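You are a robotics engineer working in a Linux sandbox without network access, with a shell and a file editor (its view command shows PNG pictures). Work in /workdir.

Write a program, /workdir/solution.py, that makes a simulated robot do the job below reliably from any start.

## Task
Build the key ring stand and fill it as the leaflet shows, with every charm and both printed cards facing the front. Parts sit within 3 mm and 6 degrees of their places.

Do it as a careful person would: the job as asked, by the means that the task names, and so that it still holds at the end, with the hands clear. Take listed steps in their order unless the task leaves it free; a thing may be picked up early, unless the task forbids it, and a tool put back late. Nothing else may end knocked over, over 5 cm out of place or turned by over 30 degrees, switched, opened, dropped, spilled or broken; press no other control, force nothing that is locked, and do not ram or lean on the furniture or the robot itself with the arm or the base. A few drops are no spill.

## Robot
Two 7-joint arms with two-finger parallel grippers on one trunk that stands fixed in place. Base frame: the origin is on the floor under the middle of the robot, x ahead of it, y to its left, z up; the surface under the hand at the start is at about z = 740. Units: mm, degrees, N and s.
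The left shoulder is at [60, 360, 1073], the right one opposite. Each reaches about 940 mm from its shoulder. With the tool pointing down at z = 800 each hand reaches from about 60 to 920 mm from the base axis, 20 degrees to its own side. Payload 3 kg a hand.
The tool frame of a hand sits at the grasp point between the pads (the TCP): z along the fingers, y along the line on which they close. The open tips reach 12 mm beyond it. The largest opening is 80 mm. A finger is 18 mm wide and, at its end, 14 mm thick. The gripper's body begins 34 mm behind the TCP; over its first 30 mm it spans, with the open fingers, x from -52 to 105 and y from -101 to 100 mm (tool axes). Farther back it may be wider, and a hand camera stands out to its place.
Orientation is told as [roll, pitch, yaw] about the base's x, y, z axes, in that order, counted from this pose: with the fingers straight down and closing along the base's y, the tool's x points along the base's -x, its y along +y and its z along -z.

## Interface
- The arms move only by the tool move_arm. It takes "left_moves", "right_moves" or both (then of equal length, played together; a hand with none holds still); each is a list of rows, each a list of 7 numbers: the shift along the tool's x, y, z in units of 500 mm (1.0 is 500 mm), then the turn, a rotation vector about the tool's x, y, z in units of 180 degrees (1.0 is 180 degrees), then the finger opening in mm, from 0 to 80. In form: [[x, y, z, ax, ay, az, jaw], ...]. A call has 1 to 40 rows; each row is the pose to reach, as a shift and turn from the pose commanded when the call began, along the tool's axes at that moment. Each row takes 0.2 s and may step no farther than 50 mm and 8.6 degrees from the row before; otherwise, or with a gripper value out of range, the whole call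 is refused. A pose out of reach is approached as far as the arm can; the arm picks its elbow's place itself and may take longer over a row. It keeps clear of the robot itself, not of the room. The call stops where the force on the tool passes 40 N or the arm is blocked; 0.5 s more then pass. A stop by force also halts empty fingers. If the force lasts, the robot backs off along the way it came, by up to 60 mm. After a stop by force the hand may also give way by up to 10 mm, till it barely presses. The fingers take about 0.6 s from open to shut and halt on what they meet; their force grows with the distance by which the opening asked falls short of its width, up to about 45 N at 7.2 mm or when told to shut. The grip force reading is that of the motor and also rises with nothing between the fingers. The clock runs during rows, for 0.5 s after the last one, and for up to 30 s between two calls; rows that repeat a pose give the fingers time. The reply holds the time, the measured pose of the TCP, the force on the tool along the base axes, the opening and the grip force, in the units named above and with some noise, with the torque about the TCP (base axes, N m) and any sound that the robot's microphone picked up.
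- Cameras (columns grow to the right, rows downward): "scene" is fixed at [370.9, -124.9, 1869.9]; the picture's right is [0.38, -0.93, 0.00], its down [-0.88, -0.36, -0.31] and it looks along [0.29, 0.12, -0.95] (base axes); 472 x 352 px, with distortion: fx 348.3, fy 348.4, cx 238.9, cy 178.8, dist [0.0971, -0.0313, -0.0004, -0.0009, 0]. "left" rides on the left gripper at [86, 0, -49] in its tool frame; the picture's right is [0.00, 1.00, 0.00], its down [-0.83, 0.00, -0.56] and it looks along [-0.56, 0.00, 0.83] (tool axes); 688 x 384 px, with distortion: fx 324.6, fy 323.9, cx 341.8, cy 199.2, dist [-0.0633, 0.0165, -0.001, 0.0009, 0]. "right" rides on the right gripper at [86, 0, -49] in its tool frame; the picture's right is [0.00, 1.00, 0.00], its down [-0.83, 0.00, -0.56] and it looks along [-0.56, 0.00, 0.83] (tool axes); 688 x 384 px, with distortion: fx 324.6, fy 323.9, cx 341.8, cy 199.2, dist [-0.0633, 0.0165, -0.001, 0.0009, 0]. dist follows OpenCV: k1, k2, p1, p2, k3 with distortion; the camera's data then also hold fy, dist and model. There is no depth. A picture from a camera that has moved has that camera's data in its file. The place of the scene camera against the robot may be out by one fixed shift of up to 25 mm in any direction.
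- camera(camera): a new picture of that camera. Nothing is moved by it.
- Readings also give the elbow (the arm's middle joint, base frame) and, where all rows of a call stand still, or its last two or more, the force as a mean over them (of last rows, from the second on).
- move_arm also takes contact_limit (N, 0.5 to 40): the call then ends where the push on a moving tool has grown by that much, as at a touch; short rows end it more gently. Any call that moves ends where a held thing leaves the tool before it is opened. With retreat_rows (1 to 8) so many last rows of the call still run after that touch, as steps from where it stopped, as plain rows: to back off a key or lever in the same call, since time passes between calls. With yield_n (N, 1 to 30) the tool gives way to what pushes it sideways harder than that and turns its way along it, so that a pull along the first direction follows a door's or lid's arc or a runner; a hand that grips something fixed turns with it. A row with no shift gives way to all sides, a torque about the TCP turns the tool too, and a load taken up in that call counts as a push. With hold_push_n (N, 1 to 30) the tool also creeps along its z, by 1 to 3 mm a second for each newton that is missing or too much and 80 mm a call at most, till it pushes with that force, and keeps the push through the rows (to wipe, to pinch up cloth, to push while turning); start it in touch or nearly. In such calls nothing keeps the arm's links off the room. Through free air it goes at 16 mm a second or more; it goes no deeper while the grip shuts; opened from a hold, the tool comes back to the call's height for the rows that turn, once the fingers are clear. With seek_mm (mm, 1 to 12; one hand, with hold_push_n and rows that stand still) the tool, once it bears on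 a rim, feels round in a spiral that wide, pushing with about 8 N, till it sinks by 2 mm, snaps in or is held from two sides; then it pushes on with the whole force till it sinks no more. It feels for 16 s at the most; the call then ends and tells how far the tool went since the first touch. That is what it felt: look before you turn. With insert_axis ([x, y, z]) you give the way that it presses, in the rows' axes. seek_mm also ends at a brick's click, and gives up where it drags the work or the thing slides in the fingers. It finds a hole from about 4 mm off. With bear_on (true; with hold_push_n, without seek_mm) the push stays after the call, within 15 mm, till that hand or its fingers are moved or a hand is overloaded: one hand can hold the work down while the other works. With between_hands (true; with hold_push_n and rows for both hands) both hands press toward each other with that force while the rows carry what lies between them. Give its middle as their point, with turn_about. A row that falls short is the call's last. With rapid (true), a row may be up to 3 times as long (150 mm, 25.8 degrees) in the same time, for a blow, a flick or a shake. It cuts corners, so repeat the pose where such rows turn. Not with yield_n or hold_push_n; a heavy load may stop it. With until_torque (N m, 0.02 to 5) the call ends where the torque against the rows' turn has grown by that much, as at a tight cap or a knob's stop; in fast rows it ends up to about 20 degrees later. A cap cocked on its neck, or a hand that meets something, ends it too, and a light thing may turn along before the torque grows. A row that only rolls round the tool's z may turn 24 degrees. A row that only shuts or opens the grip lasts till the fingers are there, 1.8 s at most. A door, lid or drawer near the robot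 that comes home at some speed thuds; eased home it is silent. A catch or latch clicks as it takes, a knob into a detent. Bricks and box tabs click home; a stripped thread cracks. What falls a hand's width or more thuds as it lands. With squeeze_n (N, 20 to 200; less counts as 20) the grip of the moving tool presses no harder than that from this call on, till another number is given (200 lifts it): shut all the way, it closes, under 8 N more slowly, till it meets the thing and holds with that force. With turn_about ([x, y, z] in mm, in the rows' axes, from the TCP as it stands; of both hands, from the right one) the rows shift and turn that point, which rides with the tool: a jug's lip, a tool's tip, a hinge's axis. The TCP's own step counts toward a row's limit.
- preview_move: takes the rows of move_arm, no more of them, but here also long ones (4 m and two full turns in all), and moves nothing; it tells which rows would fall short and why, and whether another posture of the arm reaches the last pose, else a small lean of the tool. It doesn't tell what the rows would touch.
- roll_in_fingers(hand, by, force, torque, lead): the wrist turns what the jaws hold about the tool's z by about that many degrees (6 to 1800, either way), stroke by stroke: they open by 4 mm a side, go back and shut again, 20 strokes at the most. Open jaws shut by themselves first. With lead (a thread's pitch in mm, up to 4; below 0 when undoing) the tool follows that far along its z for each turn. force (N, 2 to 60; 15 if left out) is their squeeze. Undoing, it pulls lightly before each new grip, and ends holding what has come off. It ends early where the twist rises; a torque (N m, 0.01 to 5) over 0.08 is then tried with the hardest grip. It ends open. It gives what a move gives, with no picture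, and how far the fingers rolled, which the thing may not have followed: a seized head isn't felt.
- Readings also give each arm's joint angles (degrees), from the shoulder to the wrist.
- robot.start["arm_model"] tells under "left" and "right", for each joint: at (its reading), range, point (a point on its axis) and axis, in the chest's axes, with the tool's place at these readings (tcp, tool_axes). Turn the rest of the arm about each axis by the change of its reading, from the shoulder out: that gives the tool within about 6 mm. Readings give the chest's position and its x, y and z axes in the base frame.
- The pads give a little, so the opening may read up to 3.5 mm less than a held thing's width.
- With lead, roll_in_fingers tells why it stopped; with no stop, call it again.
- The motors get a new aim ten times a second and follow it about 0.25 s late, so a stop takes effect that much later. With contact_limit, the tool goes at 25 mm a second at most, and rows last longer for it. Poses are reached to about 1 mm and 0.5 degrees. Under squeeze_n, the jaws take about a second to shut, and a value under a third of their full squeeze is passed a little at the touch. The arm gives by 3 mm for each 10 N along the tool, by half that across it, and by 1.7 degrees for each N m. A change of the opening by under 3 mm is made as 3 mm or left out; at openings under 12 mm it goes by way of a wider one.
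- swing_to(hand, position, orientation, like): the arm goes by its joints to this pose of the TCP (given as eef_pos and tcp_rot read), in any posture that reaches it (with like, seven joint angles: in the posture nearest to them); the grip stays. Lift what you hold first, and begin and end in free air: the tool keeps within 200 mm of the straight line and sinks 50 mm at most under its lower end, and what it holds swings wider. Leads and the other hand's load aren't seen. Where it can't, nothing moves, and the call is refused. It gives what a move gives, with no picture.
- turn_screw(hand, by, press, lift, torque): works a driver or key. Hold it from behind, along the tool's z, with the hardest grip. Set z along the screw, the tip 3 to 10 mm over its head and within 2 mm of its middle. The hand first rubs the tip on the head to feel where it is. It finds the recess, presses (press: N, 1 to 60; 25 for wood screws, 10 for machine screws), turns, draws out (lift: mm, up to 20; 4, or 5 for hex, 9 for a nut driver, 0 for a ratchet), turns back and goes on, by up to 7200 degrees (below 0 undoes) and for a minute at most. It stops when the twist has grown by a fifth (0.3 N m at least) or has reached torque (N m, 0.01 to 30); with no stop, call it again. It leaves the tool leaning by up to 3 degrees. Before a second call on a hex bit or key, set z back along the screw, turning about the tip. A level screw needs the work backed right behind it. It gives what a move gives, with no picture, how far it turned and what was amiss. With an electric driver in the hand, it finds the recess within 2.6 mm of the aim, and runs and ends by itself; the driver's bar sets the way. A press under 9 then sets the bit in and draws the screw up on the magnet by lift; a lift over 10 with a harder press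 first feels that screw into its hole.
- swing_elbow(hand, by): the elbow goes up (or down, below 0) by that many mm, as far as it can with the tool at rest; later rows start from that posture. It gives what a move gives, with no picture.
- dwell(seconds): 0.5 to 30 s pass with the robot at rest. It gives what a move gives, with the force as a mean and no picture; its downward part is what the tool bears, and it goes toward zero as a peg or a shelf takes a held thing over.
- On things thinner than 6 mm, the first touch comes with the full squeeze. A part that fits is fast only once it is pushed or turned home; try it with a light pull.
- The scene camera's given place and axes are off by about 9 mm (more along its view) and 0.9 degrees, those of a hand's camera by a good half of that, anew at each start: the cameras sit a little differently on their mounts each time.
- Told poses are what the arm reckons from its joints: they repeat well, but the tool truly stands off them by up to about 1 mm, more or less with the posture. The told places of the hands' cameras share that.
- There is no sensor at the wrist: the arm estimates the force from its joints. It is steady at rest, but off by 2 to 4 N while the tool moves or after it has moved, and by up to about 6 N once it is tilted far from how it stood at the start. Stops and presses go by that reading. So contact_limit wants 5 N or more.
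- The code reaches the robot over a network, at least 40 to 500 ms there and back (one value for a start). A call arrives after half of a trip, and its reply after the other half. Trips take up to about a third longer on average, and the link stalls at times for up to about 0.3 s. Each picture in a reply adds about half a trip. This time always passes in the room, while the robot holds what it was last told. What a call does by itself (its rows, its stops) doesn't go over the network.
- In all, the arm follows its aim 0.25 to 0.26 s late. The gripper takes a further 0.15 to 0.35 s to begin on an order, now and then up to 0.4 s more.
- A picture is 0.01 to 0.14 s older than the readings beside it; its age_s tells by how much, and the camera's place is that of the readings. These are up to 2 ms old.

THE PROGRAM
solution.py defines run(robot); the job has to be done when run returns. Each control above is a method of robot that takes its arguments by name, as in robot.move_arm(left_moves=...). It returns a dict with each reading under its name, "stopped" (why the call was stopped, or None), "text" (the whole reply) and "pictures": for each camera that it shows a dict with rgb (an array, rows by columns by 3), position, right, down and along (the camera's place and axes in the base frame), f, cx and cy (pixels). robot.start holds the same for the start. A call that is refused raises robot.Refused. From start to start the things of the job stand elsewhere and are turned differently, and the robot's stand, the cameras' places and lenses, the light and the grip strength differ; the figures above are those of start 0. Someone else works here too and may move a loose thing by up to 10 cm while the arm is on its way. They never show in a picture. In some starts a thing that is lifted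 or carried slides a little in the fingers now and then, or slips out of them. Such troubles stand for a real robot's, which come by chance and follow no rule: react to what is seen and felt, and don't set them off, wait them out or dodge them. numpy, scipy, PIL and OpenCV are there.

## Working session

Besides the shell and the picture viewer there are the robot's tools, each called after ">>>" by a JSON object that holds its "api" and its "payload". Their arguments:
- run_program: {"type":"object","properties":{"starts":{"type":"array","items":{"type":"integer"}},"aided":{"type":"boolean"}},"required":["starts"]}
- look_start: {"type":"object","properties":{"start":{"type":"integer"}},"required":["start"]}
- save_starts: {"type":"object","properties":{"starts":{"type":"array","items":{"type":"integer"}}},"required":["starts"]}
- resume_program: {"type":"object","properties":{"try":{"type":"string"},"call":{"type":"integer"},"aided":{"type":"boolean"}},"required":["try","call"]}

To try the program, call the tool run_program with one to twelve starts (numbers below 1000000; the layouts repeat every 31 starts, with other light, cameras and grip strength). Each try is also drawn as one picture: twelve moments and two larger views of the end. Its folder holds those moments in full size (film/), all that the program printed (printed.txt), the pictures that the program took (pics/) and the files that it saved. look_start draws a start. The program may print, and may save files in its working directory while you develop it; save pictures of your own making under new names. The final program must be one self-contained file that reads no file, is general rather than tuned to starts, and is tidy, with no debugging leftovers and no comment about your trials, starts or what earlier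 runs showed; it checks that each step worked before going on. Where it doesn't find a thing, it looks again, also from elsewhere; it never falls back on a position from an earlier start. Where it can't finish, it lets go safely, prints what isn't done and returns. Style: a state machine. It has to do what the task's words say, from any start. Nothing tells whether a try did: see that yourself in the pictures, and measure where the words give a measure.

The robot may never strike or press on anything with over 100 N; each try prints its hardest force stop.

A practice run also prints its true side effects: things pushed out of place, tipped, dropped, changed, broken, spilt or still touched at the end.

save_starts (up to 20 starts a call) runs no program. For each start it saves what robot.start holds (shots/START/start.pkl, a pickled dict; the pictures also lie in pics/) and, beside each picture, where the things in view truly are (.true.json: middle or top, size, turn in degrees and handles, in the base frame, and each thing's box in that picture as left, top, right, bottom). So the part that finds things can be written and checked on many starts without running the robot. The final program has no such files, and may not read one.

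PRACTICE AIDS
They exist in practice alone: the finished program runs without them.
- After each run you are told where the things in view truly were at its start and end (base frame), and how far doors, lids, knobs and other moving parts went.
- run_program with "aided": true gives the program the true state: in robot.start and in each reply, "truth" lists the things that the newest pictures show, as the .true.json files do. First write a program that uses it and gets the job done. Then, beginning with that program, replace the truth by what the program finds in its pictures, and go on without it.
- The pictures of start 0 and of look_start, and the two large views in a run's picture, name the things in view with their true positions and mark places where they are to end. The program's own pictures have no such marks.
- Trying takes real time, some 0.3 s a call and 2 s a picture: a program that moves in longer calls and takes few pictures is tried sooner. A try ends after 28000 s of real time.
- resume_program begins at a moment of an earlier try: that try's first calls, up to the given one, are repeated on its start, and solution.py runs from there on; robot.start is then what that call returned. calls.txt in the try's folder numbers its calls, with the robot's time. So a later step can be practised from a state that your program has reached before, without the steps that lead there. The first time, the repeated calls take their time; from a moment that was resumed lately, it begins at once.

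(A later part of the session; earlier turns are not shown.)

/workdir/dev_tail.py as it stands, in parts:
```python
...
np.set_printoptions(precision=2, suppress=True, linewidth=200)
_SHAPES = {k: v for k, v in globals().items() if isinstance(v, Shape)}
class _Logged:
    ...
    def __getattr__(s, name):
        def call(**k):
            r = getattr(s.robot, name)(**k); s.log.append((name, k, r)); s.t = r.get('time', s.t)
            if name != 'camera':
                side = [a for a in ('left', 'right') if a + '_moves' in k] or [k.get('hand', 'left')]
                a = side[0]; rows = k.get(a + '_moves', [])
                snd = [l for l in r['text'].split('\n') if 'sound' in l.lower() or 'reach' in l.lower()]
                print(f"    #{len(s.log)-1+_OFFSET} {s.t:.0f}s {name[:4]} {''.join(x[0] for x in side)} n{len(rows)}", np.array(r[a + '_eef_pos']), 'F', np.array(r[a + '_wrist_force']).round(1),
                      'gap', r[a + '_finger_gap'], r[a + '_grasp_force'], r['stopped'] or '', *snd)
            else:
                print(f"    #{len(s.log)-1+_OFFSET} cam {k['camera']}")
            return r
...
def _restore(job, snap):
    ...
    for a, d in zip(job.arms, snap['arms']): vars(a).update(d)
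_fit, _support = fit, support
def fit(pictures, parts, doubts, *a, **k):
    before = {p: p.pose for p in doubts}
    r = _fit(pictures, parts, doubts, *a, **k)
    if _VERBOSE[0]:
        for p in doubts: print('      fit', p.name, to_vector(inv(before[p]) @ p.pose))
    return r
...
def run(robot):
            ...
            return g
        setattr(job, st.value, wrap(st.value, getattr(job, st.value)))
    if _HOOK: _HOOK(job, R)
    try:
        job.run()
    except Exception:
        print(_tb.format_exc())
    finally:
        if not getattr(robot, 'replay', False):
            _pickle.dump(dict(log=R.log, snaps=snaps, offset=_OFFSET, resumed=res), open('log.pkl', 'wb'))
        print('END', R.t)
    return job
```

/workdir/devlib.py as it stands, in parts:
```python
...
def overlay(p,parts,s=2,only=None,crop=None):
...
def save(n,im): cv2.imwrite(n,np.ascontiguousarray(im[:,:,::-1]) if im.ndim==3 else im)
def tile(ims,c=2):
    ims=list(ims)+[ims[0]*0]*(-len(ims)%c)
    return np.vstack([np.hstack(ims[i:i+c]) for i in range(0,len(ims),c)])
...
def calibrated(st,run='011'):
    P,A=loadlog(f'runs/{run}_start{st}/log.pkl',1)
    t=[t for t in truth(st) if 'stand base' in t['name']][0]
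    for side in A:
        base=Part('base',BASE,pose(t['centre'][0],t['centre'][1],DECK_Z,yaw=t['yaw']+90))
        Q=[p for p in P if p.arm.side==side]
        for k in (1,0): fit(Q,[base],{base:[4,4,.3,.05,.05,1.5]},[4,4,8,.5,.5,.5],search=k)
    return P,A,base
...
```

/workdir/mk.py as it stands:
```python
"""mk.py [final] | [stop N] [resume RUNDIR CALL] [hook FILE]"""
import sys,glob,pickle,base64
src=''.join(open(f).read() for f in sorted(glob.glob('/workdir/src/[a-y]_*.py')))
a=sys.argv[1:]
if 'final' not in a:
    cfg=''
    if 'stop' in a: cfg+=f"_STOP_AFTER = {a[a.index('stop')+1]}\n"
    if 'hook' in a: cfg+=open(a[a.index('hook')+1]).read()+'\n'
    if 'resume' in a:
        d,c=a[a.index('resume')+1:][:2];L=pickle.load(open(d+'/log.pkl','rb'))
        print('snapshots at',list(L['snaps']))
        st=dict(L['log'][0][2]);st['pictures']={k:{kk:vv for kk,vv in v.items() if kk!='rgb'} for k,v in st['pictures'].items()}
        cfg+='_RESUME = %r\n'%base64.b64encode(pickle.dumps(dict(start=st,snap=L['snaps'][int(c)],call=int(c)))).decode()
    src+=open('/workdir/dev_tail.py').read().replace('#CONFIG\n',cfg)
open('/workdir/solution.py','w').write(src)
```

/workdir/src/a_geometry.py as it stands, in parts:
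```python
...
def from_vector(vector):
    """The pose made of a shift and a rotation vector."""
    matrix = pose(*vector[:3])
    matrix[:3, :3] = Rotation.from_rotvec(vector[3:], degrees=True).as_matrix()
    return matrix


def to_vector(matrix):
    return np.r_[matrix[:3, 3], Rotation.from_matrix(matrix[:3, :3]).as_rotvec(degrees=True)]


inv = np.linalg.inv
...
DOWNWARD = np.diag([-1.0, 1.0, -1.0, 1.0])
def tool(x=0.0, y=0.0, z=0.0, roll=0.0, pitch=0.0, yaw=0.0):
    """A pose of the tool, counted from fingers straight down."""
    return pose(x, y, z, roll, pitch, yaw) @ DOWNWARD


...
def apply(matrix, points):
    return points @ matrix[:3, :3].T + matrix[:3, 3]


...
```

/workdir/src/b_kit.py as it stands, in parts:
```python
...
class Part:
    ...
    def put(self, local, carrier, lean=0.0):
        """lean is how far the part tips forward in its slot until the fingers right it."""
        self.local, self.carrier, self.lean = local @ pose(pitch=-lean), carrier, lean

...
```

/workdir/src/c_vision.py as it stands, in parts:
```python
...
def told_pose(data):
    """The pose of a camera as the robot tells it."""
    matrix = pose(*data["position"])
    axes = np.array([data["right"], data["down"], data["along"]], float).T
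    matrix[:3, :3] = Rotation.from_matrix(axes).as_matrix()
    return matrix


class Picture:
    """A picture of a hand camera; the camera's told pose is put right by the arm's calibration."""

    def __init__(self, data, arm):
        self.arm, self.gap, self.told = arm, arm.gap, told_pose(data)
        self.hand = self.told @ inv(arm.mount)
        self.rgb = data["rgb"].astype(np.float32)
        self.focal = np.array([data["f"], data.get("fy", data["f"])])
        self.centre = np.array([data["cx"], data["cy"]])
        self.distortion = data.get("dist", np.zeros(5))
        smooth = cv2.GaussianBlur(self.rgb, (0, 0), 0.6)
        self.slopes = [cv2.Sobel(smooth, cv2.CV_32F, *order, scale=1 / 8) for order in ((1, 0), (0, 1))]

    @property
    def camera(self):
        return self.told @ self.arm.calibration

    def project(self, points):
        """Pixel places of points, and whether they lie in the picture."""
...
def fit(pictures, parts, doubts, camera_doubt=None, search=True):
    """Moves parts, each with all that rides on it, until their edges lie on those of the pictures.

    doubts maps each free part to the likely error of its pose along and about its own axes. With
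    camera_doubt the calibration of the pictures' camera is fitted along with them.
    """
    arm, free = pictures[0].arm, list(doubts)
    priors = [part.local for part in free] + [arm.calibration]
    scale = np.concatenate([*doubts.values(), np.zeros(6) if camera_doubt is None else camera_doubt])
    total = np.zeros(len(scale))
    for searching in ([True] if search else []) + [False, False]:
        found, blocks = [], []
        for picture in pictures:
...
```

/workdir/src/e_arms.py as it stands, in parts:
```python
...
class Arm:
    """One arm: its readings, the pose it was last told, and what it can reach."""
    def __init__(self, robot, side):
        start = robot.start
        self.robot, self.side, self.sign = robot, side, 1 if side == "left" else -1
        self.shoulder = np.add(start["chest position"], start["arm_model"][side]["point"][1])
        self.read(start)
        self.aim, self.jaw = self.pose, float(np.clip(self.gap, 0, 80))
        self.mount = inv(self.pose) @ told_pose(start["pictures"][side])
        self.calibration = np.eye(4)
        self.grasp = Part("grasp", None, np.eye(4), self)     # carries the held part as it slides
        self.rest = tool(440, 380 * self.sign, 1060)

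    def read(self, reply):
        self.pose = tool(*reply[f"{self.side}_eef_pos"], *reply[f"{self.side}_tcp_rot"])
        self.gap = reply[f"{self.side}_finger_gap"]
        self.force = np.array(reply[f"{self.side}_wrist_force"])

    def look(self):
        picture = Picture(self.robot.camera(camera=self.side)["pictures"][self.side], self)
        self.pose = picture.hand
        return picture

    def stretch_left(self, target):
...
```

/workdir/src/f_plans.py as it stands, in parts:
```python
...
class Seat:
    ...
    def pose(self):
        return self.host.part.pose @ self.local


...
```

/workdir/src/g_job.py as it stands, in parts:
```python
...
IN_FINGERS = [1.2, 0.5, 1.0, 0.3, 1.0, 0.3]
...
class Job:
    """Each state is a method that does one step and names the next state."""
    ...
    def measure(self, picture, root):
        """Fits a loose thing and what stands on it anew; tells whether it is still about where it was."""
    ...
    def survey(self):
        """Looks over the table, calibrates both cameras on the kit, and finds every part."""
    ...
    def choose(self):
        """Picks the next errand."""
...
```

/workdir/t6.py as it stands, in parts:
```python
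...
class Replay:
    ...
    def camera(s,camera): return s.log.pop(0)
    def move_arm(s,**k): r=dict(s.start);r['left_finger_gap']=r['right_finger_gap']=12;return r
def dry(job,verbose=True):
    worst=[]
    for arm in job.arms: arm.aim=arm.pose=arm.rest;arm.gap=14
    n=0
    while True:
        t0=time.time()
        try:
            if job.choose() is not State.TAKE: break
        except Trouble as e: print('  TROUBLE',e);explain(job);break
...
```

```bash
cd /workdir && head -50 runs/012_start0/printed.txt; cat > rp.py <<'E'
# offline replay of a logged run with the current sources
from devlib import *
def load(d): return pickle.load(open(d+'/log.pkl','rb'))
exec(open('/workdir/dev_tail.py').read().split('_fit, _support = fit')[0].replace("globals().items()","list(globals().items())"))
class Dummy:
    def __init__(s,start): s.start=start
def job_at(L,call):
    job=Job(Dummy(L['log'][0][2]));_restore(job,L['snaps'][call]);return job
def reply(L,call): return L['log'][call-L['offset']][2]
def picture(L,job,call):
    side=L['log'][call-L['offset']][1]['camera'];arm=job.left if side=='left' else job.right
    for c in range(call,L['offset'],-1):
        if L['log'][c-L['offset']][0]!='camera': arm.read(reply(L,c));break
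    p=Picture(reply(L,call)['pictures'][side],arm);arm.pose=p.hand;return p
E
python - <<'E'
from rp import *
L=load('runs/012_start0');job=job_at(L,15)
job.choose();p=job.plan
a=picture(L,job,17);job.measure(a,p.part.root);A=overlay(a,job.parts)
b=picture(L,job,23);p.part.put(inv(p.grip),p.arm.grasp);job.measure(b,job.base);fit([b],job.parts,{p.arm.grasp:IN_FINGERS})
save('v/a.png',tile([A,overlay(b,job.parts)],1))
E
```

```text
  [survey]
    #1 2s move lr n6 [ 540.   245.1 1039.4] F [-0.5  0.4  0.3] gap 14.4 0.0 
    #2 cam left
    #3 cam right
    #4 5s move lr n9 [ 690.1  150.2 1009.1] F [-1.3  0.5  0.7] gap 14.4 0.2 
    #5 cam left
    #6 cam right
    #7 8s move lr n11 [ 690.6  150.6 1009.9] F [-1.7  0.9 -1.2] gap 14.4 0.0 
    #8 cam left
    #9 cam right
    #10 12s move lr n11 [ 689.7  150.2 1009.9] F [-0.1  1.3 -0.7] gap 14.4 0.1 
    #11 cam left
    #12 cam right
    #13 15s move lr n11 [ 690.2  150.1 1010.4] F [-1.3  0.5  0. ] gap 14.4 0.0 
    #14 cam left
    #15 cam right
  [choose]
PLAN @15 right side -> left side [-2.  0. 40.  0.  0.]
  [take]
    #16 27s move l n21 [ 439.5  380.4 1059.5] F [0.2 0.5 0.3] gap 14.4 0.1 
    #17 32s move r n22 [ 793.7 -228.3  839.3] F [-1.3 -1.1 -0.1] gap 24.0 0.1 
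    #18 cam right
      fit parts holder [ 0.38  0.06  1.07 -0.1  -0.04 -0.02]
      support parts holder 0.83
      fit side [ 0.31  0.   -0.92  0.01 -0.65  0.01]
      support side 0.97
    #19 35s move r n5 [ 794.  -228.6  808.8] F [ 0.1 -1.2 -0.6] gap 24.0 0.2 
    #20 36s move r n1 [ 794.  -229.   808.8] F [-0.1 -2.4 -0.2] gap 8.4 44.9 
    #21 37s move r n4 [ 793.6 -228.5  831.1] F [-0.9 -0.5 -0.3] gap 8.4 44.8 
  [set_in]
    #22 43s move r n25 [ 700.6 -105.2  831.6] F [-0.9 -1.  -0.6] gap 8.4 44.8 
    #23 cam right
      fit base [-0.17  0.27  0.59 -0.19 -0.19 -0.08]
      support base 0.84
      fit grasp [ 0.04  1.36  0.27  0.11 -0.57  0.03]
    #24 44s move r n1 [ 700.7 -103.7  824.2] F [ 0.  -1.   0.8] gap 8.4 44.5 
    #25 46s move r n5 [ 701.5 -105.5  820.2] F [-2.9 -2.2  5.7] gap 8.4 45.0 
    #26 47s move r n1 [ 700.3 -104.5  824.6] F [-0.8 -0.8 -0.2] gap 8.4 44.9 
    #27 48s move r n1 [ 699.9 -103.6  824.6] F [-0.4 -1.6 -0.5] gap 8.4 45.1 
    #28 50s move r n5 [ 700.5 -105.4  819.6] F [-2.  -2.7  6.6] gap 8.4 45.5 
    #29 50s move r n1 [ 699.8 -104.7  824.2] F [ 0.2 -0.7 -0.8] gap 8.4 45.1 
    #30 51s move r n1 [ 701.8 -103.7  824.2] F [-0.9 -1.2  0.2] gap 8.4 44.6 
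    #31 53s move r n5 [ 701.9 -105.5  820.1] F [-2.5 -2.   7.8] gap 8.4 44.5 
    #32 54s move r n1 [ 701.3 -104.8  824. ] F [-0.9  0.1 -0.1] gap 8.4 45.3 
    #33 55s move r n1 [ 700.5 -105.4  824.4] F [-1.2  0.3  0.5] gap 8.4 45.1 
    #34 56s move r n5 [ 700.8 -105.7  819.6] F [-2.1 -1.6  6.9] gap 8.4 44.5 
    #35 57s move r n1 [ 700.6 -105.7  824.3] F [-0.4 -0.6  0.1] gap 8.4 44.5 
    #36 58s move r n1 [ 700.9 -103.3  824.1] F [-1.2 -1.9 -0.5] gap 8.4 44.8 
    #37 60s move r n5 [ 701.6 -103.   820.8] F [-1.6 -2.7  7. ] gap 8.4 44.5 
    #38 61s move r n1 [ 701.4 -103.2  824.1] F [ 0.1 -1.4 -1.8] gap 8.4 44.8 Traceback (most recent call last):
  File "<stdin>", line 2, in <module>
  File "/workdir/rp.py", line 3, in load
    def load(d): return pickle.load(open(d+'/log.pkl','rb'))
                                    ~~~~^^^^^^^^^^^^^^^^^^^
FileNotFoundError: [Errno 2] No such file or directory: 'runs/012_start0/log.pkl'
```

View /workdir/v/a.png

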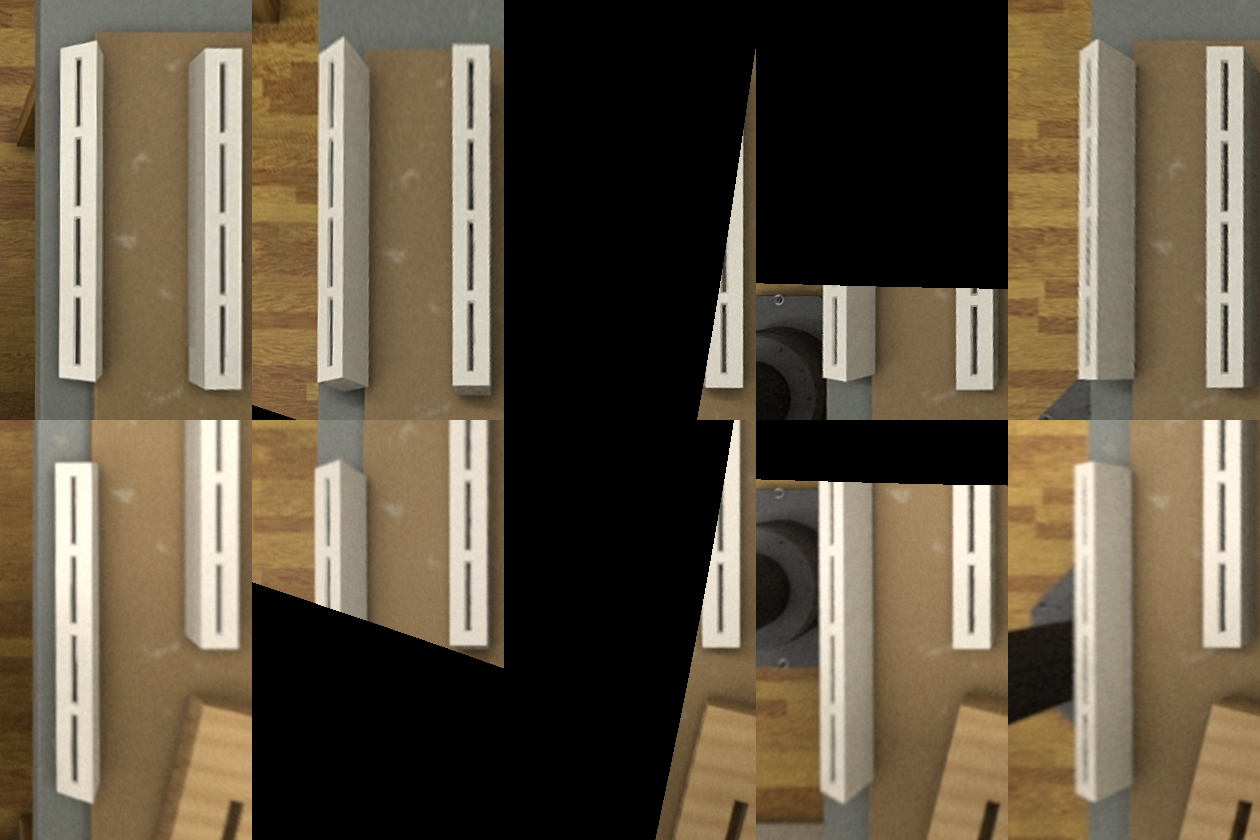

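```bash
cd /workdir && ls -la runs/012_start0 runs/011_start0; tail -5 runs/012_start0/printed.txt | cut -c1-200; ls -la runs/00*/log.pkl
```

```text
runs/011_start0:
total 10800
drwxr-xr-x  4 agent agent     4096 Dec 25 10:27 .
drwxr-xr-x 19 agent agent     4096 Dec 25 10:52 ..
-rw-r--r--  1 agent agent      247 Jan  1  1970 calls.txt
drwxr-xr-x  2 agent agent     4096 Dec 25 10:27 film
-rw-r--r--  1 agent agent  1011700 Jan  1  1970 film.png
-rw-r--r--  1 agent agent 10019603 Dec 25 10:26 log.pkl
drwxr-xr-x  2 agent agent     4096 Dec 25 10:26 pics
-rw-r--r--  1 agent agent        0 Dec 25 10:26 printed.txt
-rw-r--r--  1 agent agent     2810 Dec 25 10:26 solution.py

runs/012_start0:
total 1476
drwxr-xr-x  4 agent agent    4096 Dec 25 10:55 .
drwxr-xr-x 19 agent agent    4096 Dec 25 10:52 ..
-rw-r--r--  1 agent agent     832 Jan  1  1970 calls.txt
drwxr-xr-x  2 agent agent    4096 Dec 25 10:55 film
-rw-r--r--  1 agent agent 1417928 Jan  1  1970 film.png
drwxr-xr-x  2 agent agent    4096 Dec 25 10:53 pics
-rw-r--r--  1 agent agent    3689 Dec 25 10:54 printed.txt
-rw-r--r--  1 agent agent   62532 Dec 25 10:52 solution.py
  [finish]
    #45 69s move l n1 [ 439.6  380.1 1059.7] F [-0.5  0.1  0.3] gap 14.4 0.2 
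    #46 74s move r n23 [ 440.7 -380.2 1059.6] F [-0.6 -0.6 -1.8] gap 8.4 45.3 
not done: right side, left side, post, rail 1, rail 2, rail 3, sign, price card, yellow key ring in row 1, blue key ring in row 1, red key ring in row 1, white key ring in row 1, red key ring in row 2
END 74.0
-rw-r--r-- 1 agent agent 23865274 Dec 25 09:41 runs/007_start15/log.pkl
-rw-r--r-- 1 agent agent 24660796 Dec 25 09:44 runs/008_start15/log.pkl
-rw-r--r-- 1 agent agent 14280106 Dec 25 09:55 runs/009_start15/log.pkl
-rw-r--r-- 1 agent agent 14280106 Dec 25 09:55 runs/009_start23/log.pkl
```

```bash
cd /workdir && sed -i "s/if not getattr(robot, 'replay', False):/if getattr(robot, 'replay', False) is not True:/" dev_tail.py && ls runs/012_start0/pics/*.png | wc -l && cat runs/012_start0/pics/023*.json; python - <<'E'
from t6 import *
st=pickle.load(open('runs/011_start0/log.pkl','rb'))[0]
fs=sorted(glob.glob('runs/012_start0/pics/*.png'))[3:]
print(fs)
def rd(f):
    d=json.load(open(f[:-3]+'json'));d['rgb']=cv2.imread(f)[:,:,::-1].copy();return {'pictures':{f.split('_')[-1][:-4]:d}}
log=[st]+[rd(f) for f in fs]
job=Job(Replay(log));job.survey();job.choose();p=job.plan
print(to_vector(job.right.calibration))
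p.arm.gap=24;a=p.arm.look();job.measure(a,p.part.root);A=overlay(a,job.parts)
p.arm.gap=8.4;b=p.arm.look();p.part.put(inv(p.grip),p.arm.grasp);job.measure(b,job.base);fit([b],job.parts,{p.arm.grasp:IN_FINGERS})
save('v/a.png',tile([A,overlay(b,job.parts)],1))
E
```

```text
15
['runs/012_start0/pics/002_left.png', 'runs/012_start0/pics/003_right.png', 'runs/012_start0/pics/005_left.png', 'runs/012_start0/pics/006_right.png', 'runs/012_start0/pics/009_left.png', 'runs/012_start0/pics/010_right.png', 'runs/012_start0/pics/013_left.png', 'runs/012_start0/pics/014_right.png', 'runs/012_start0/pics/016_left.png', 'runs/012_start0/pics/017_right.png', 'runs/012_start0/pics/022_right.png', 'runs/012_start0/pics/028_right.png']
[ 0.09 -0.88 -6.9  -0.33 -0.37 -0.16]cat: 'runs/012_start0/pics/023*.json': No such file or directory
```

View /workdir/v/a.png

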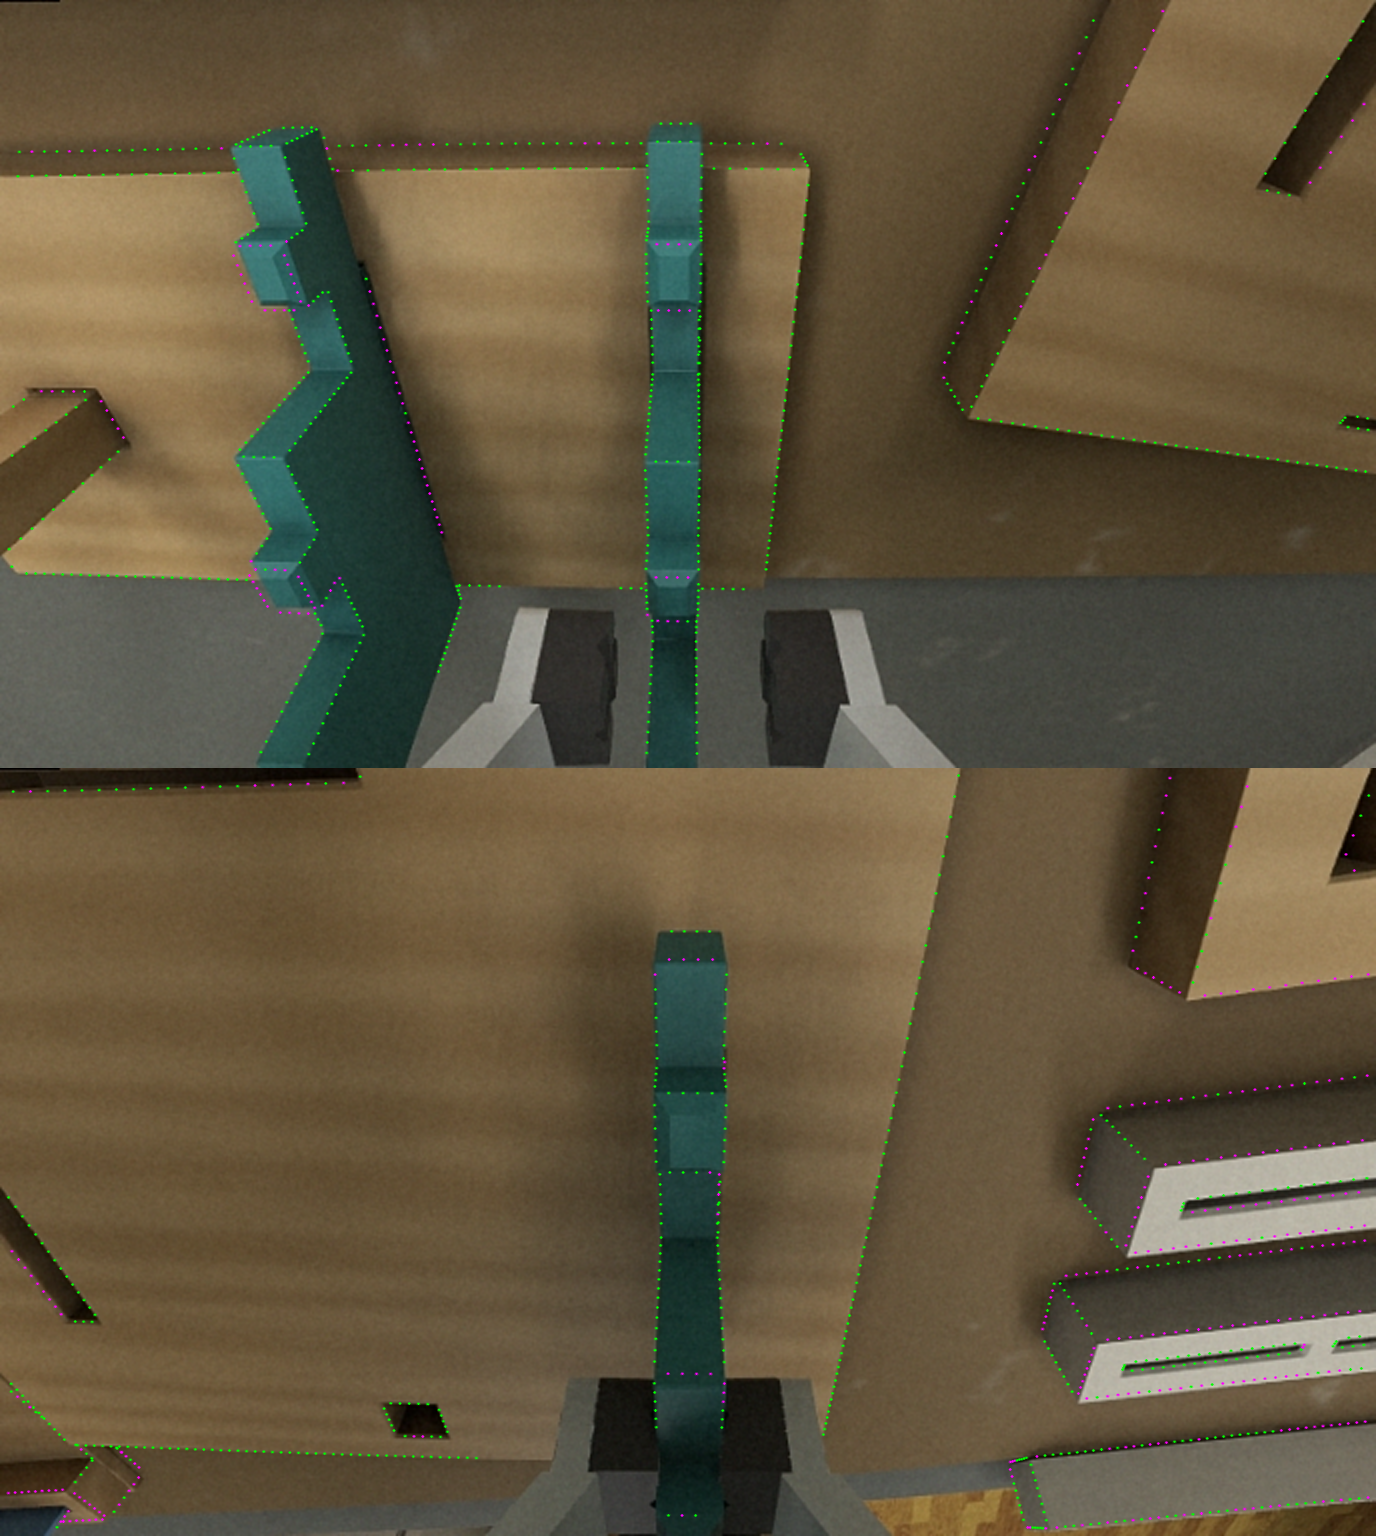

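```bash
cd /workdir && cat > t8.py <<'E'
from t6 import *
st=pickle.load(open('runs/011_start0/log.pkl','rb'))[0]
fs=sorted(glob.glob('runs/012_start0/pics/*.png'))[3:]
def rd(f):
    d=json.load(open(f[:-3]+'json'));d['rgb']=cv2.imread(f)[:,:,::-1].copy();return {'pictures':{f.split('_')[-1][:-4]:d}}
log=[st]+[rd(f) for f in fs]
print({k:v for k,v in log[-1]['pictures']['right'].items() if k!='rgb'})
print({k:v for k,v in st['pictures']['right'].items() if k!='rgb'})
job=Job(Replay(log));job.survey();job.choose();p=job.plan
print(job.right.mount, to_vector(job.right.calibration))
p.arm.gap=24;a=p.arm.look();job.measure(a,p.part.root)
p.arm.gap=8.4;b=p.arm.look();p.part.put(inv(p.grip),p.arm.grasp)
print('tips',b.project(apply(b.hand,np.array([[9,0,12.],[60,0,40],[0,0,0]])))[0])
job.measure(b,job.base);print('base',to_vector(job.base.pose));fit([b],job.parts,{p.arm.grasp:IN_FINGERS})
print(to_vector(p.arm.grasp.local));print('hand',to_vector(b.hand@DOWNWARD))
print('side in base',to_vector(inv(job.base.pose)@p.part.pose))
E
python t8.py
```

```text
{'position': [785.7, -117.1, 880.3], 'right': [-0.1509, -0.9885, -0.0012], 'down': [-0.8177, 0.1241, 0.5621], 'along': [-0.5555, 0.0858, -0.8271], 'f': 324.6, 'cx': 341.8, 'cy': 199.2, 'fy': 323.9, 'dist': [-0.0633, 0.0165, -0.001, 0.0009, 0], 'model': 'radial', 'age_s': 0.086}
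{'position': array([ 410.4, -148.6, 1135.6]), 'right': array([ 0.,  1., -0.]), 'down': array([ 0.83, -0.  ,  0.56]), 'along': array([ 0.56, -0.  , -0.83]), 'f': 324.6, 'cx': 341.8, 'cy': 199.2, 'fy': 323.9, 'dist': array([-0.06,  0.02, -0.  ,  0.  ,  0.  ]), 'model': 'radial', 'age_s': 0.065}
[[  0.    -0.83  -0.56  85.4 ]
 [  1.     0.     0.     1.05]
 [  0.    -0.56   0.83 -48.8 ]
 [  0.     0.     0.     1.  ]] [ 0.09 -0.88 -6.9  -0.33 -0.37 -0.16]
tips [[339.64 293.17]
 [340.19 101.58]
 [339.3  344.65]]
base [711.55 -21.66 769.57   0.26  -0.3  171.18]
[ 0.05  1.36  0.22  0.1  -0.51  0.03]
hand [ 701.48 -103.01  831.47   -0.04   -0.09  171.24]
side in base [-0.16 83.11 21.96  0.03 -0.29  0.03]
```

```bash
cd /workdir && python - <<'E'
from devlib import *
for k in range(0,14):
    st=pickle.load(open(f'shots/{k}/start.pkl','rb'))
    out=[]
    for s in('left','right'):
        T=tool(*st[s+'_eef_pos'],*st[s+'_tcp_rot']);m=inv(T)@told_pose(st['pictures'][s]);out+= [m[:3,3],np.round(Rotation.from_matrix(m[:3,:3]).as_euler('xyz',degrees=True),2),np.array(st['arm_model'][s]['tcp'])+st['chest position']-st[s+'_eef_pos']]
    print(k,*out)
# this run
import re
P=open('runs/012_start0/printed.txt').read().split('\n')
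fs=sorted(glob.glob('runs/012_start0/pics/*.json'))
M=np.array([86,0,-49.])
for f in fs:
    if 'scene' in f: continue
    d=json.load(open(f));T=told_pose(d);R=T[:3,:3]@Rotation.from_euler('xyz',[-34.2,0,90],degrees=True).as_matrix().T
    print(f[-14:],T[:3,3]-R@M,Rotation.from_matrix(R@DOWNWARD[:3,:3]).as_euler('xyz',degrees=True))
E
```

```text
0 [ 87.    0.1 -49. ] [-34.23   0.03  89.97] [0.  0.2 0. ] [ 85.4    1.05 -48.8 ] [-34.22  -0.01  89.92] [0.1 0.2 0.2]
1 [ 85.2  -1.  -49.1] [-34.21   0.03  90.02] [ 0.  -0.2  0.1] [ 87.1  -0.6 -48.8] [-34.22   0.05  90.03] [0.1 0.2 0.1]
2 [ 84.5   -0.45 -49.1 ] [-34.17   0.07  89.96] [ 0.4 -0.1  0.1] [ 87.32  -1.4  -48.75] [-34.14   0.04  90.04] [ 0.1  0.1 -0.1]
3 [ 84.9  -0.6 -49.2] [-34.25   0.04  89.94] [0.  0.1 0.1] [ 87.2   -1.55 -48.6 ] [-34.29   0.05  89.87] [ 0.3  0.2 -0.1]
4 [ 86.79   0.1  -49.05] [-34.18   0.08  89.89] [-0.1 -0.2 -0.1] [ 85.29   1.2  -48.75] [-34.23   0.09  89.96] [-0.1  0.  -0.2]
5 [ 85.4   -0.95 -48.7 ] [-34.28   0.06  90.01] [-0.1 -0.3 -0.3] [ 87.6  -0.1 -48.8] [-34.25   0.06  90.03] [-0.1 -0.2  0.1]
6 [ 85.6   0.9 -49.1] [-34.27   0.05  90.01] [-0.1  0.4  0.1] [ 84.99  -1.   -48.75] [-34.29   0.01  90.03] [0.2 0.3 0.1]
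7 [ 86.3    0.95 -48.8 ] [-34.25   0.01  89.98] [-0.1  0.   0. ] [ 84.4   -0.25 -48.8 ] [-34.25   0.04  89.96] [0.  0.2 0.3]
8 [ 86.    1.2 -49. ] [-34.27  -0.03  90.02] [-0.1 -0.1  0.1] [ 84.5   -1.15 -48.7 ] [-34.24  -0.    89.96] [0.  0.  0.2]
9 [ 86.9   0.8 -48.8] [-34.19  -0.08  90.08] [ 0.1 -0.   0.1] [ 84.5   1.1 -48.4] [-34.21  -0.11  90.06] [-0.1  0.1 -0.2]
10 [ 86.6    0.51 -48.9 ] [-34.2   -0.03  90.05] [0.  0.1 0.2] [ 84.7    0.67 -48.7 ] [-34.17   0.01  89.99] [0.3 0.2 0.2]
11 [ 85.6   -0.85 -49.1 ] [-34.28  -0.04  90.  ] [-0.2  0.3 -0.2] [ 87.2   -0.35 -48.8 ] [-34.24  -0.08  90.04] [0.1 0.4 0. ]
12 [ 84.7   -0.15 -48.7 ] [-34.25   0.02  89.98] [-0.1  0.3 -0.1] [ 82.7   -1.64 -43.1 ] [-34.22  -0.    89.98] [0.1 0.  0. ]
13 [ 87.1   0.  -48.8] [-34.16  -0.    89.94] [0.  0.1 0. ] [ 85.2   0.9 -48.8] [-34.18  -0.01  89.97] [0.1 0.  0.1]
/000_left.json [ 454.52  278.98 1085.04] [ 0.03 -0.03  0.03]
000_right.json [ 496.42 -148.64 1086.64] [-0.01 -0.02 -0.02]
/002_left.json [ 538.8   245.64 1039.19] [-0.03  0.    0.11]
003_right.json [ 540.95 -293.42 1040.49] [-0.06 -0.06  0.02]
/005_left.json [ 689.16  150.47 1009.48] [ 0.21  0.08 50.03]
006_right.json [ 690.81 -198.43 1010.06] [ -0.13   0.03 -49.89]
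/009_left.json [ 689.35  150.38 1009.73] [ -0.09  -0.09 -20.  ]
010_right.json [ 690.67 -198.1  1009.35] [-0.23  0.03 19.78]
/013_left.json [ 688.69  150.37 1009.61] [  0.03   0.19 -89.82]
014_right.json [ 690.64 -198.36 1010.03] [ 0.14  0.18 89.96]
/016_left.json [ 689.38  150.09 1010.1 ] [   0.12    0.14 -159.9 ]
017_right.json [ 691.11 -198.26 1010.41] [  0.15   0.13 159.87]
022_right.json [ 793.84 -226.42  839.55] [-0.15 -0.17  0.28]
028_right.json [ 700.69 -104.06  831.3 ] [ -0.07  -0.   171.32]
```

```bash
cd /workdir && python - <<'E'
from devlib import *
for k in range(0,36):
    st=pickle.load(open(f'shots/{k}/start.pkl','rb'))
    for s in('left','right'):
        T=tool(*st[s+'_eef_pos'],*st[s+'_tcp_rot']);m=inv(T)@told_pose(st['pictures'][s])
        if np.abs(m[:3,3]-[86,0,-49]).max()>1.9: print(k,s,m[:3,3],st[s+'_eef_pos'],st['pictures'][s]['position'],st[s+'_wrist_force'])
E
python - <<'E'
s=open('/workdir/src/c_vision.py').read()
s=s.replace('''    """A picture of a hand camera; the camera's told pose is put right by the arm's calibration."""

    def __init__(self, data, arm):
        self.arm, self.gap, self.told = arm, arm.gap, told_pose(data)
        self.hand = self.told @ inv(arm.mount)
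''','''    """A picture of a hand camera, placed by the arm's own readings and the camera's fitted mount."""

    def __init__(self, data, arm):
        self.arm, self.gap, self.hand = arm, arm.gap, arm.pose
''')
s=s.replace("return self.told @ self.arm.calibration","return self.hand @ self.arm.mount")
s=s.replace("arm.calibration","arm.mount").replace("camera_doubt the calibration of","camera_doubt the mount of")
s=s.replace("*locals_, arm.mount = (prior @ from_vector(change)\n                                     for","*locals_, arm.mount = (prior @ from_vector(change)\n                               for")
open('/workdir/src/c_vision.py','w').write(s)
s=open('/workdir/src/e_arms.py').read()
s=s.replace("        self.calibration = np.eye(4)\n","")
s=s.replace('''        picture = Picture(self.robot.camera(camera=self.side)["pictures"][self.side], self)
        self.pose = picture.hand
        return picture
''','''        """Lets the arm come to rest and takes a picture."""
        self.read(self.robot.dwell(seconds=0.5))
        return Picture(self.robot.camera(camera=self.side)["pictures"][self.side], self)
''')
open('/workdir/src/e_arms.py','w').write(s)
s=open('/workdir/t6.py').read()
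s=s.replace("def dry(","""def _look(arm):
    d=arm.robot.camera(camera=arm.side)['pictures'][arm.side]
    arm.pose=told_pose(d)@inv(pose(86,0,-49,-34.22,0,90));return Picture(d,arm)
Arm.look=_look
def dry(""",1)
open('/workdir/t6.py','w').write(s)
s=open('/workdir/rp.py').read()
s=s.replace("p=Picture(reply(L,call)['pictures'][side],arm);arm.pose=p.hand;return p","return Picture(reply(L,call)['pictures'][side],arm)")
open('/workdir/rp.py','w').write(s)
s=open('/workdir/dev_tail.py').read()
s=s.replace("""                a = side[0]; rows""","""                if name == 'dwell': side = [s.last]
                s.last = side[-1]
                a = side[0]; rows""")
open('/workdir/dev_tail.py','w').write(s)
E
python t6.py 0 1 | cut -c1-300; python mk.py stop 7
```

```text
12 right [ 82.7   -1.64 -43.1 ] [541.8, -220.2, 1022.2] [ 459.1 -221.7 1065.3] [0.0, 0.0, 0.0]
18 right [ 87.98   0.67 -49.05] [642.0, -120.6, 1032.6] [ 554.1 -120.  1081.8] [0.0, 0.0, 0.0]
19 right [ 86.   -1.9 -48.6] [616.7, -173.6, 1078.6] [ 530.7 -175.5 1127.2] [0.0, 0.0, 0.0]
21 right [ 86.1   -1.95 -48.7 ] [530.3, -193.0, 1052.5] [ 444.2 -194.8 1101.2] [0.0, 0.0, 0.0]
22 right [ 88.     0.05 -48.2 ] [645.0, -139.4, 1073.7] [ 557.  -139.2 1121.9] [0.0, 0.0, 0.0]
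0 7.1s ['b', 'w', 'y', 'r', 'r', 'y', 'w', 'b', 'w', 'b', 'r', 'y'] [[711.5, -21.5, 769.5, 171.3], [795.8, -319.3, 769.8, 0.1], [702.3, 270.3, 769.2, 0.2], [629.7, -324.5, 773.2, 0.0], [686.6, -324.5, 773.3, 0.0], [528.5, -330.2, 767.7, 0.2]]
  drag right base [-2.  0. 40.  0.  0.] [n1 top840 r7 m117] 50 to [660.  -5.] 0 clear 11 0.5s
  ops 24 worst room/margin [1.76 4.19]
1 7.0s ['b', 'w', 'y', 'r', 'r', 'y', 'w', 'b', 'w', 'b', 'r', 'y'] [[734.0, -31.2, 769.7, -0.1], [793.5, -321.1, 769.5, -0.1], [702.2, 269.7, 769.4, -0.2], [684.4, -326.1, 772.9, -0.1], [627.4, -326.0, 772.7, -0.1], [536.2, -67.4, 771.5, -10.6]]
  drag right base [-2.  0. 40.  0.  0.] [n1 top840 r7 m92] 6 to [695.  -5.] 0 clear 18 0.1s
  ops 25 worst room/margin [1.76 7.46]
```

>>> {"api": "run_program", "payload": {"starts": [0]}}

```text
start 0: the program ran to its end; ended at 174 s after 113 calls; force stops 0; side effects: none; picture: runs/013_start0/film.png
truly, at the start (base frame, mm): key ring stand base middle [711.0, -22.0, 759.0], turned 81.0 degrees; stepped side middle [795.0, -230.0, 802.0], turned -90.0 degrees; stepped side middle [795.0, -300.0, 802.0], turned -90.0 degrees; slotted rail middle [533.0, -331.0, 757.0], turned 90.0 degrees; slotted rail middle [629.0, -325.0, 761.0], turned -90.0 degrees; slotted rail middle [686.0, -325.0, 761.0], turned -90.0 degrees; carded pig key ring middle [659.0, 238.0, 791.0], turned -90.0 degrees; carded pig key ring middle [584.0, 302.0, 791.0], turned -90.0 degrees; carded pig key ring middle [734.0, 366.0, 791.0], turned -90.0 degrees; carded bear key ring middle [584.0, 174.0, 791.0], turned -90.0 degrees; carded bear key ring middle [734.0, 238.0, 791.0], turned -90.0 degrees; carded bear key ring middle [659.0, 366.0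, 791.0], turned -90.0 degrees; carded cat key ring middle [584.0, 366.0, 791.0], turned -90.0 degrees; carded cat key ring middle [659.0, 174.0, 791.0], turned -90.0 degrees; carded cat key ring middle [734.0, 302.0, 791.0], turned -90.0 degrees; carded frog key ring middle [659.0, 302.0, 791.0], turned -90.0 degrees
truly, at the end (base frame, mm): key ring stand base middle [665.0, -7.0, 759.0], turned -88.0 degrees; stepped side middle [662.0, 78.0, 802.0], turned -88.0 degrees; stepped side middle [667.0, -92.0, 802.0], turned -88.0 degrees; slotted rail middle [533.0, -331.0, 757.0], turned 90.0 degrees; slotted rail middle [617.0, -8.0, 795.0], turned -88.0 degrees; slotted rail middle [686.0, -325.0, 761.0], turned -90.0 degrees; carded pig key ring middle [659.0, 238.0, 791.0], turned -90.0 degrees; carded pig key ring middle [584.0, 302.0, 791.0], turned -90.0 degrees; carded pig key ring middle [734.0, 366.0, 791.0], turned -90.0 degrees; carded bear key ring middle [584.0, 174.0, 791.0], turned -90.0 degrees; carded bear key ring middle [734.0, 238.0, 791.0], turned -90.0 degrees; carded bear key ring middle [659.0, 366.0, 791.0], turned -90.0 degrees; carded cat key ring middle [584.0, 366.0, 791.0], turned -90.0 degrees; carded cat key ring middle [659.0, 174.0, 791.0], turned -90.0 degrees; carded cat key ring middle [734.0, 302.0, 791.0], turned -90.0 degrees; carded frog key ring middle [659.0, 302.0, 791.0], turned -90.0 degrees
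.2] gap 24.4 0.0 
    #90 cam right
      fit base [-0.01 -0.02  0.62 -0.01 -0.24  0.04]
      support base 0.87
      fit side [ 1.44  0.08 -0.78  0.05 -1.56  0.1 ]
      support side 0.96
right side is in
  [choose]
PLAN @90 right rail -> rail 1 [ 0.  0. -6.  0. 90.]
  [take]
    #91 147s move r n17 [ 629.  -325.5  796.6] F [-1.2 -1.2  2. ] gap 38.4 0.0 
    #92 148s dwel r n0 [ 629.  -325.2  796.6] F [-0.8 -0.6  1.8] gap 38.4 0.0 
    #93 cam right
      fit rail [ -1.01  -0.49   1.46   0.1  -10.49  -0.04]
      support rail 0.88
  [choose]
PLAN @93 right rail -> rail 1 [ 0.  0. -6.  0. 90.]
  [take]
    #94 151s move r n5 [ 685.3 -325.4  796.5] F [-1.1 -0.4  0.1] gap 38.4 0.1 
    #95 152s dwel r n0 [ 685.1 -325.4  796.4] F [-0.9 -0.2  0.1] gap 38.4 0.0 
    #96 cam right
      fit rail [ -1.17  -0.66   1.32   0.34 -10.75  -0.09]
      support rail 0.86
  [choose]
PLAN @96 right rail -> rail 1 [ 0.  0.  1.  0. 90.]
  [take]
    #97 154s move r n3 [ 622.  -326.3  804.6] F [ 0.5 -1.5 -0.8] gap 38.4 0.0 
    #98 155s dwel r n0 [ 622.1 -326.2  804.6] F [-0.2 -1.8 -0.5] gap 38.4 0.1 
    #99 cam right
      fit rail [-0.06 -0.54  0.72 -0.26 -1.9   0.05]
      support rail 0.95
    #100 157s move r n5 [ 628.  -326.3  775.9] F [-1.5 -1.2  0.5] gap 38.4 0.1 
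    #101 158s move r n1 [ 627.8 -326.4  777.8] F [-2.5 -1.2  4.9] gap 26.2 45.2 
    #102 160s move r n4 [ 627.4 -326.1  798. ] F [-0.3 -1.4 -0.6] gap 25.6 44.9 
  [set_in]
    #103 163s move r n13 [616.2  -7.8 829.5] F [-0.7 -0.6 -0.8] gap 25.6 45.3 
    #104 164s dwel r n0 [616.1  -8.1 829.5] F [-0.8 -0.6 -0.7] gap 25.6 45.5 
    #105 cam right
      fit base [ 0.76 -0.16  0.95 -0.04 -0.01 -0.04]
      support base 0.89
      fit grasp [-0.18  0.38  0.89  0.18 -0.37 -0.33]
    #106 166s move r n1 [617.7  -9.  823.8] F [-1.1 -0.8  0.2] gap 25.6 45.1 
    #107 167s move r n5 [618.2  -9.  816.2] F [ 2.  -0.8  0.7] gap 25.6 45.7 
    #108 169s move r n4 [618.5  -8.8 812.7] F [ 0.2 -0.1  6.5] gap 25.6 44.8 
    #109 170s move r n1 [618.2  -8.9 812.8] F [1.8 0.6 0.6] gap 25.6 44.7 
    #110 171s move r n1 [617.3  -8.9 812.4] F [-1.9 -0.9  0. ] gap 38.4 0.1 
    #111 172s move r n3 [617.1  -8.9 842.6] F [-1.6 -0.4 -0.8] gap 38.4 0.1 
  [check]
    #112 173s dwel r n0 [617.1  -8.8 842.4] F [-1.4 -0.5 -0.6] gap 38.4 0.0 
    #113 cam right
      fit base [-0.27  0.68  0.81  0.06 -0.11  0.01]
      support base 0.7
      fit rail [-0.85  0.11 -0.26  0.2  -9.5  -0.05]
      support rail 0.88
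rail 1 is in
END 173.3
```

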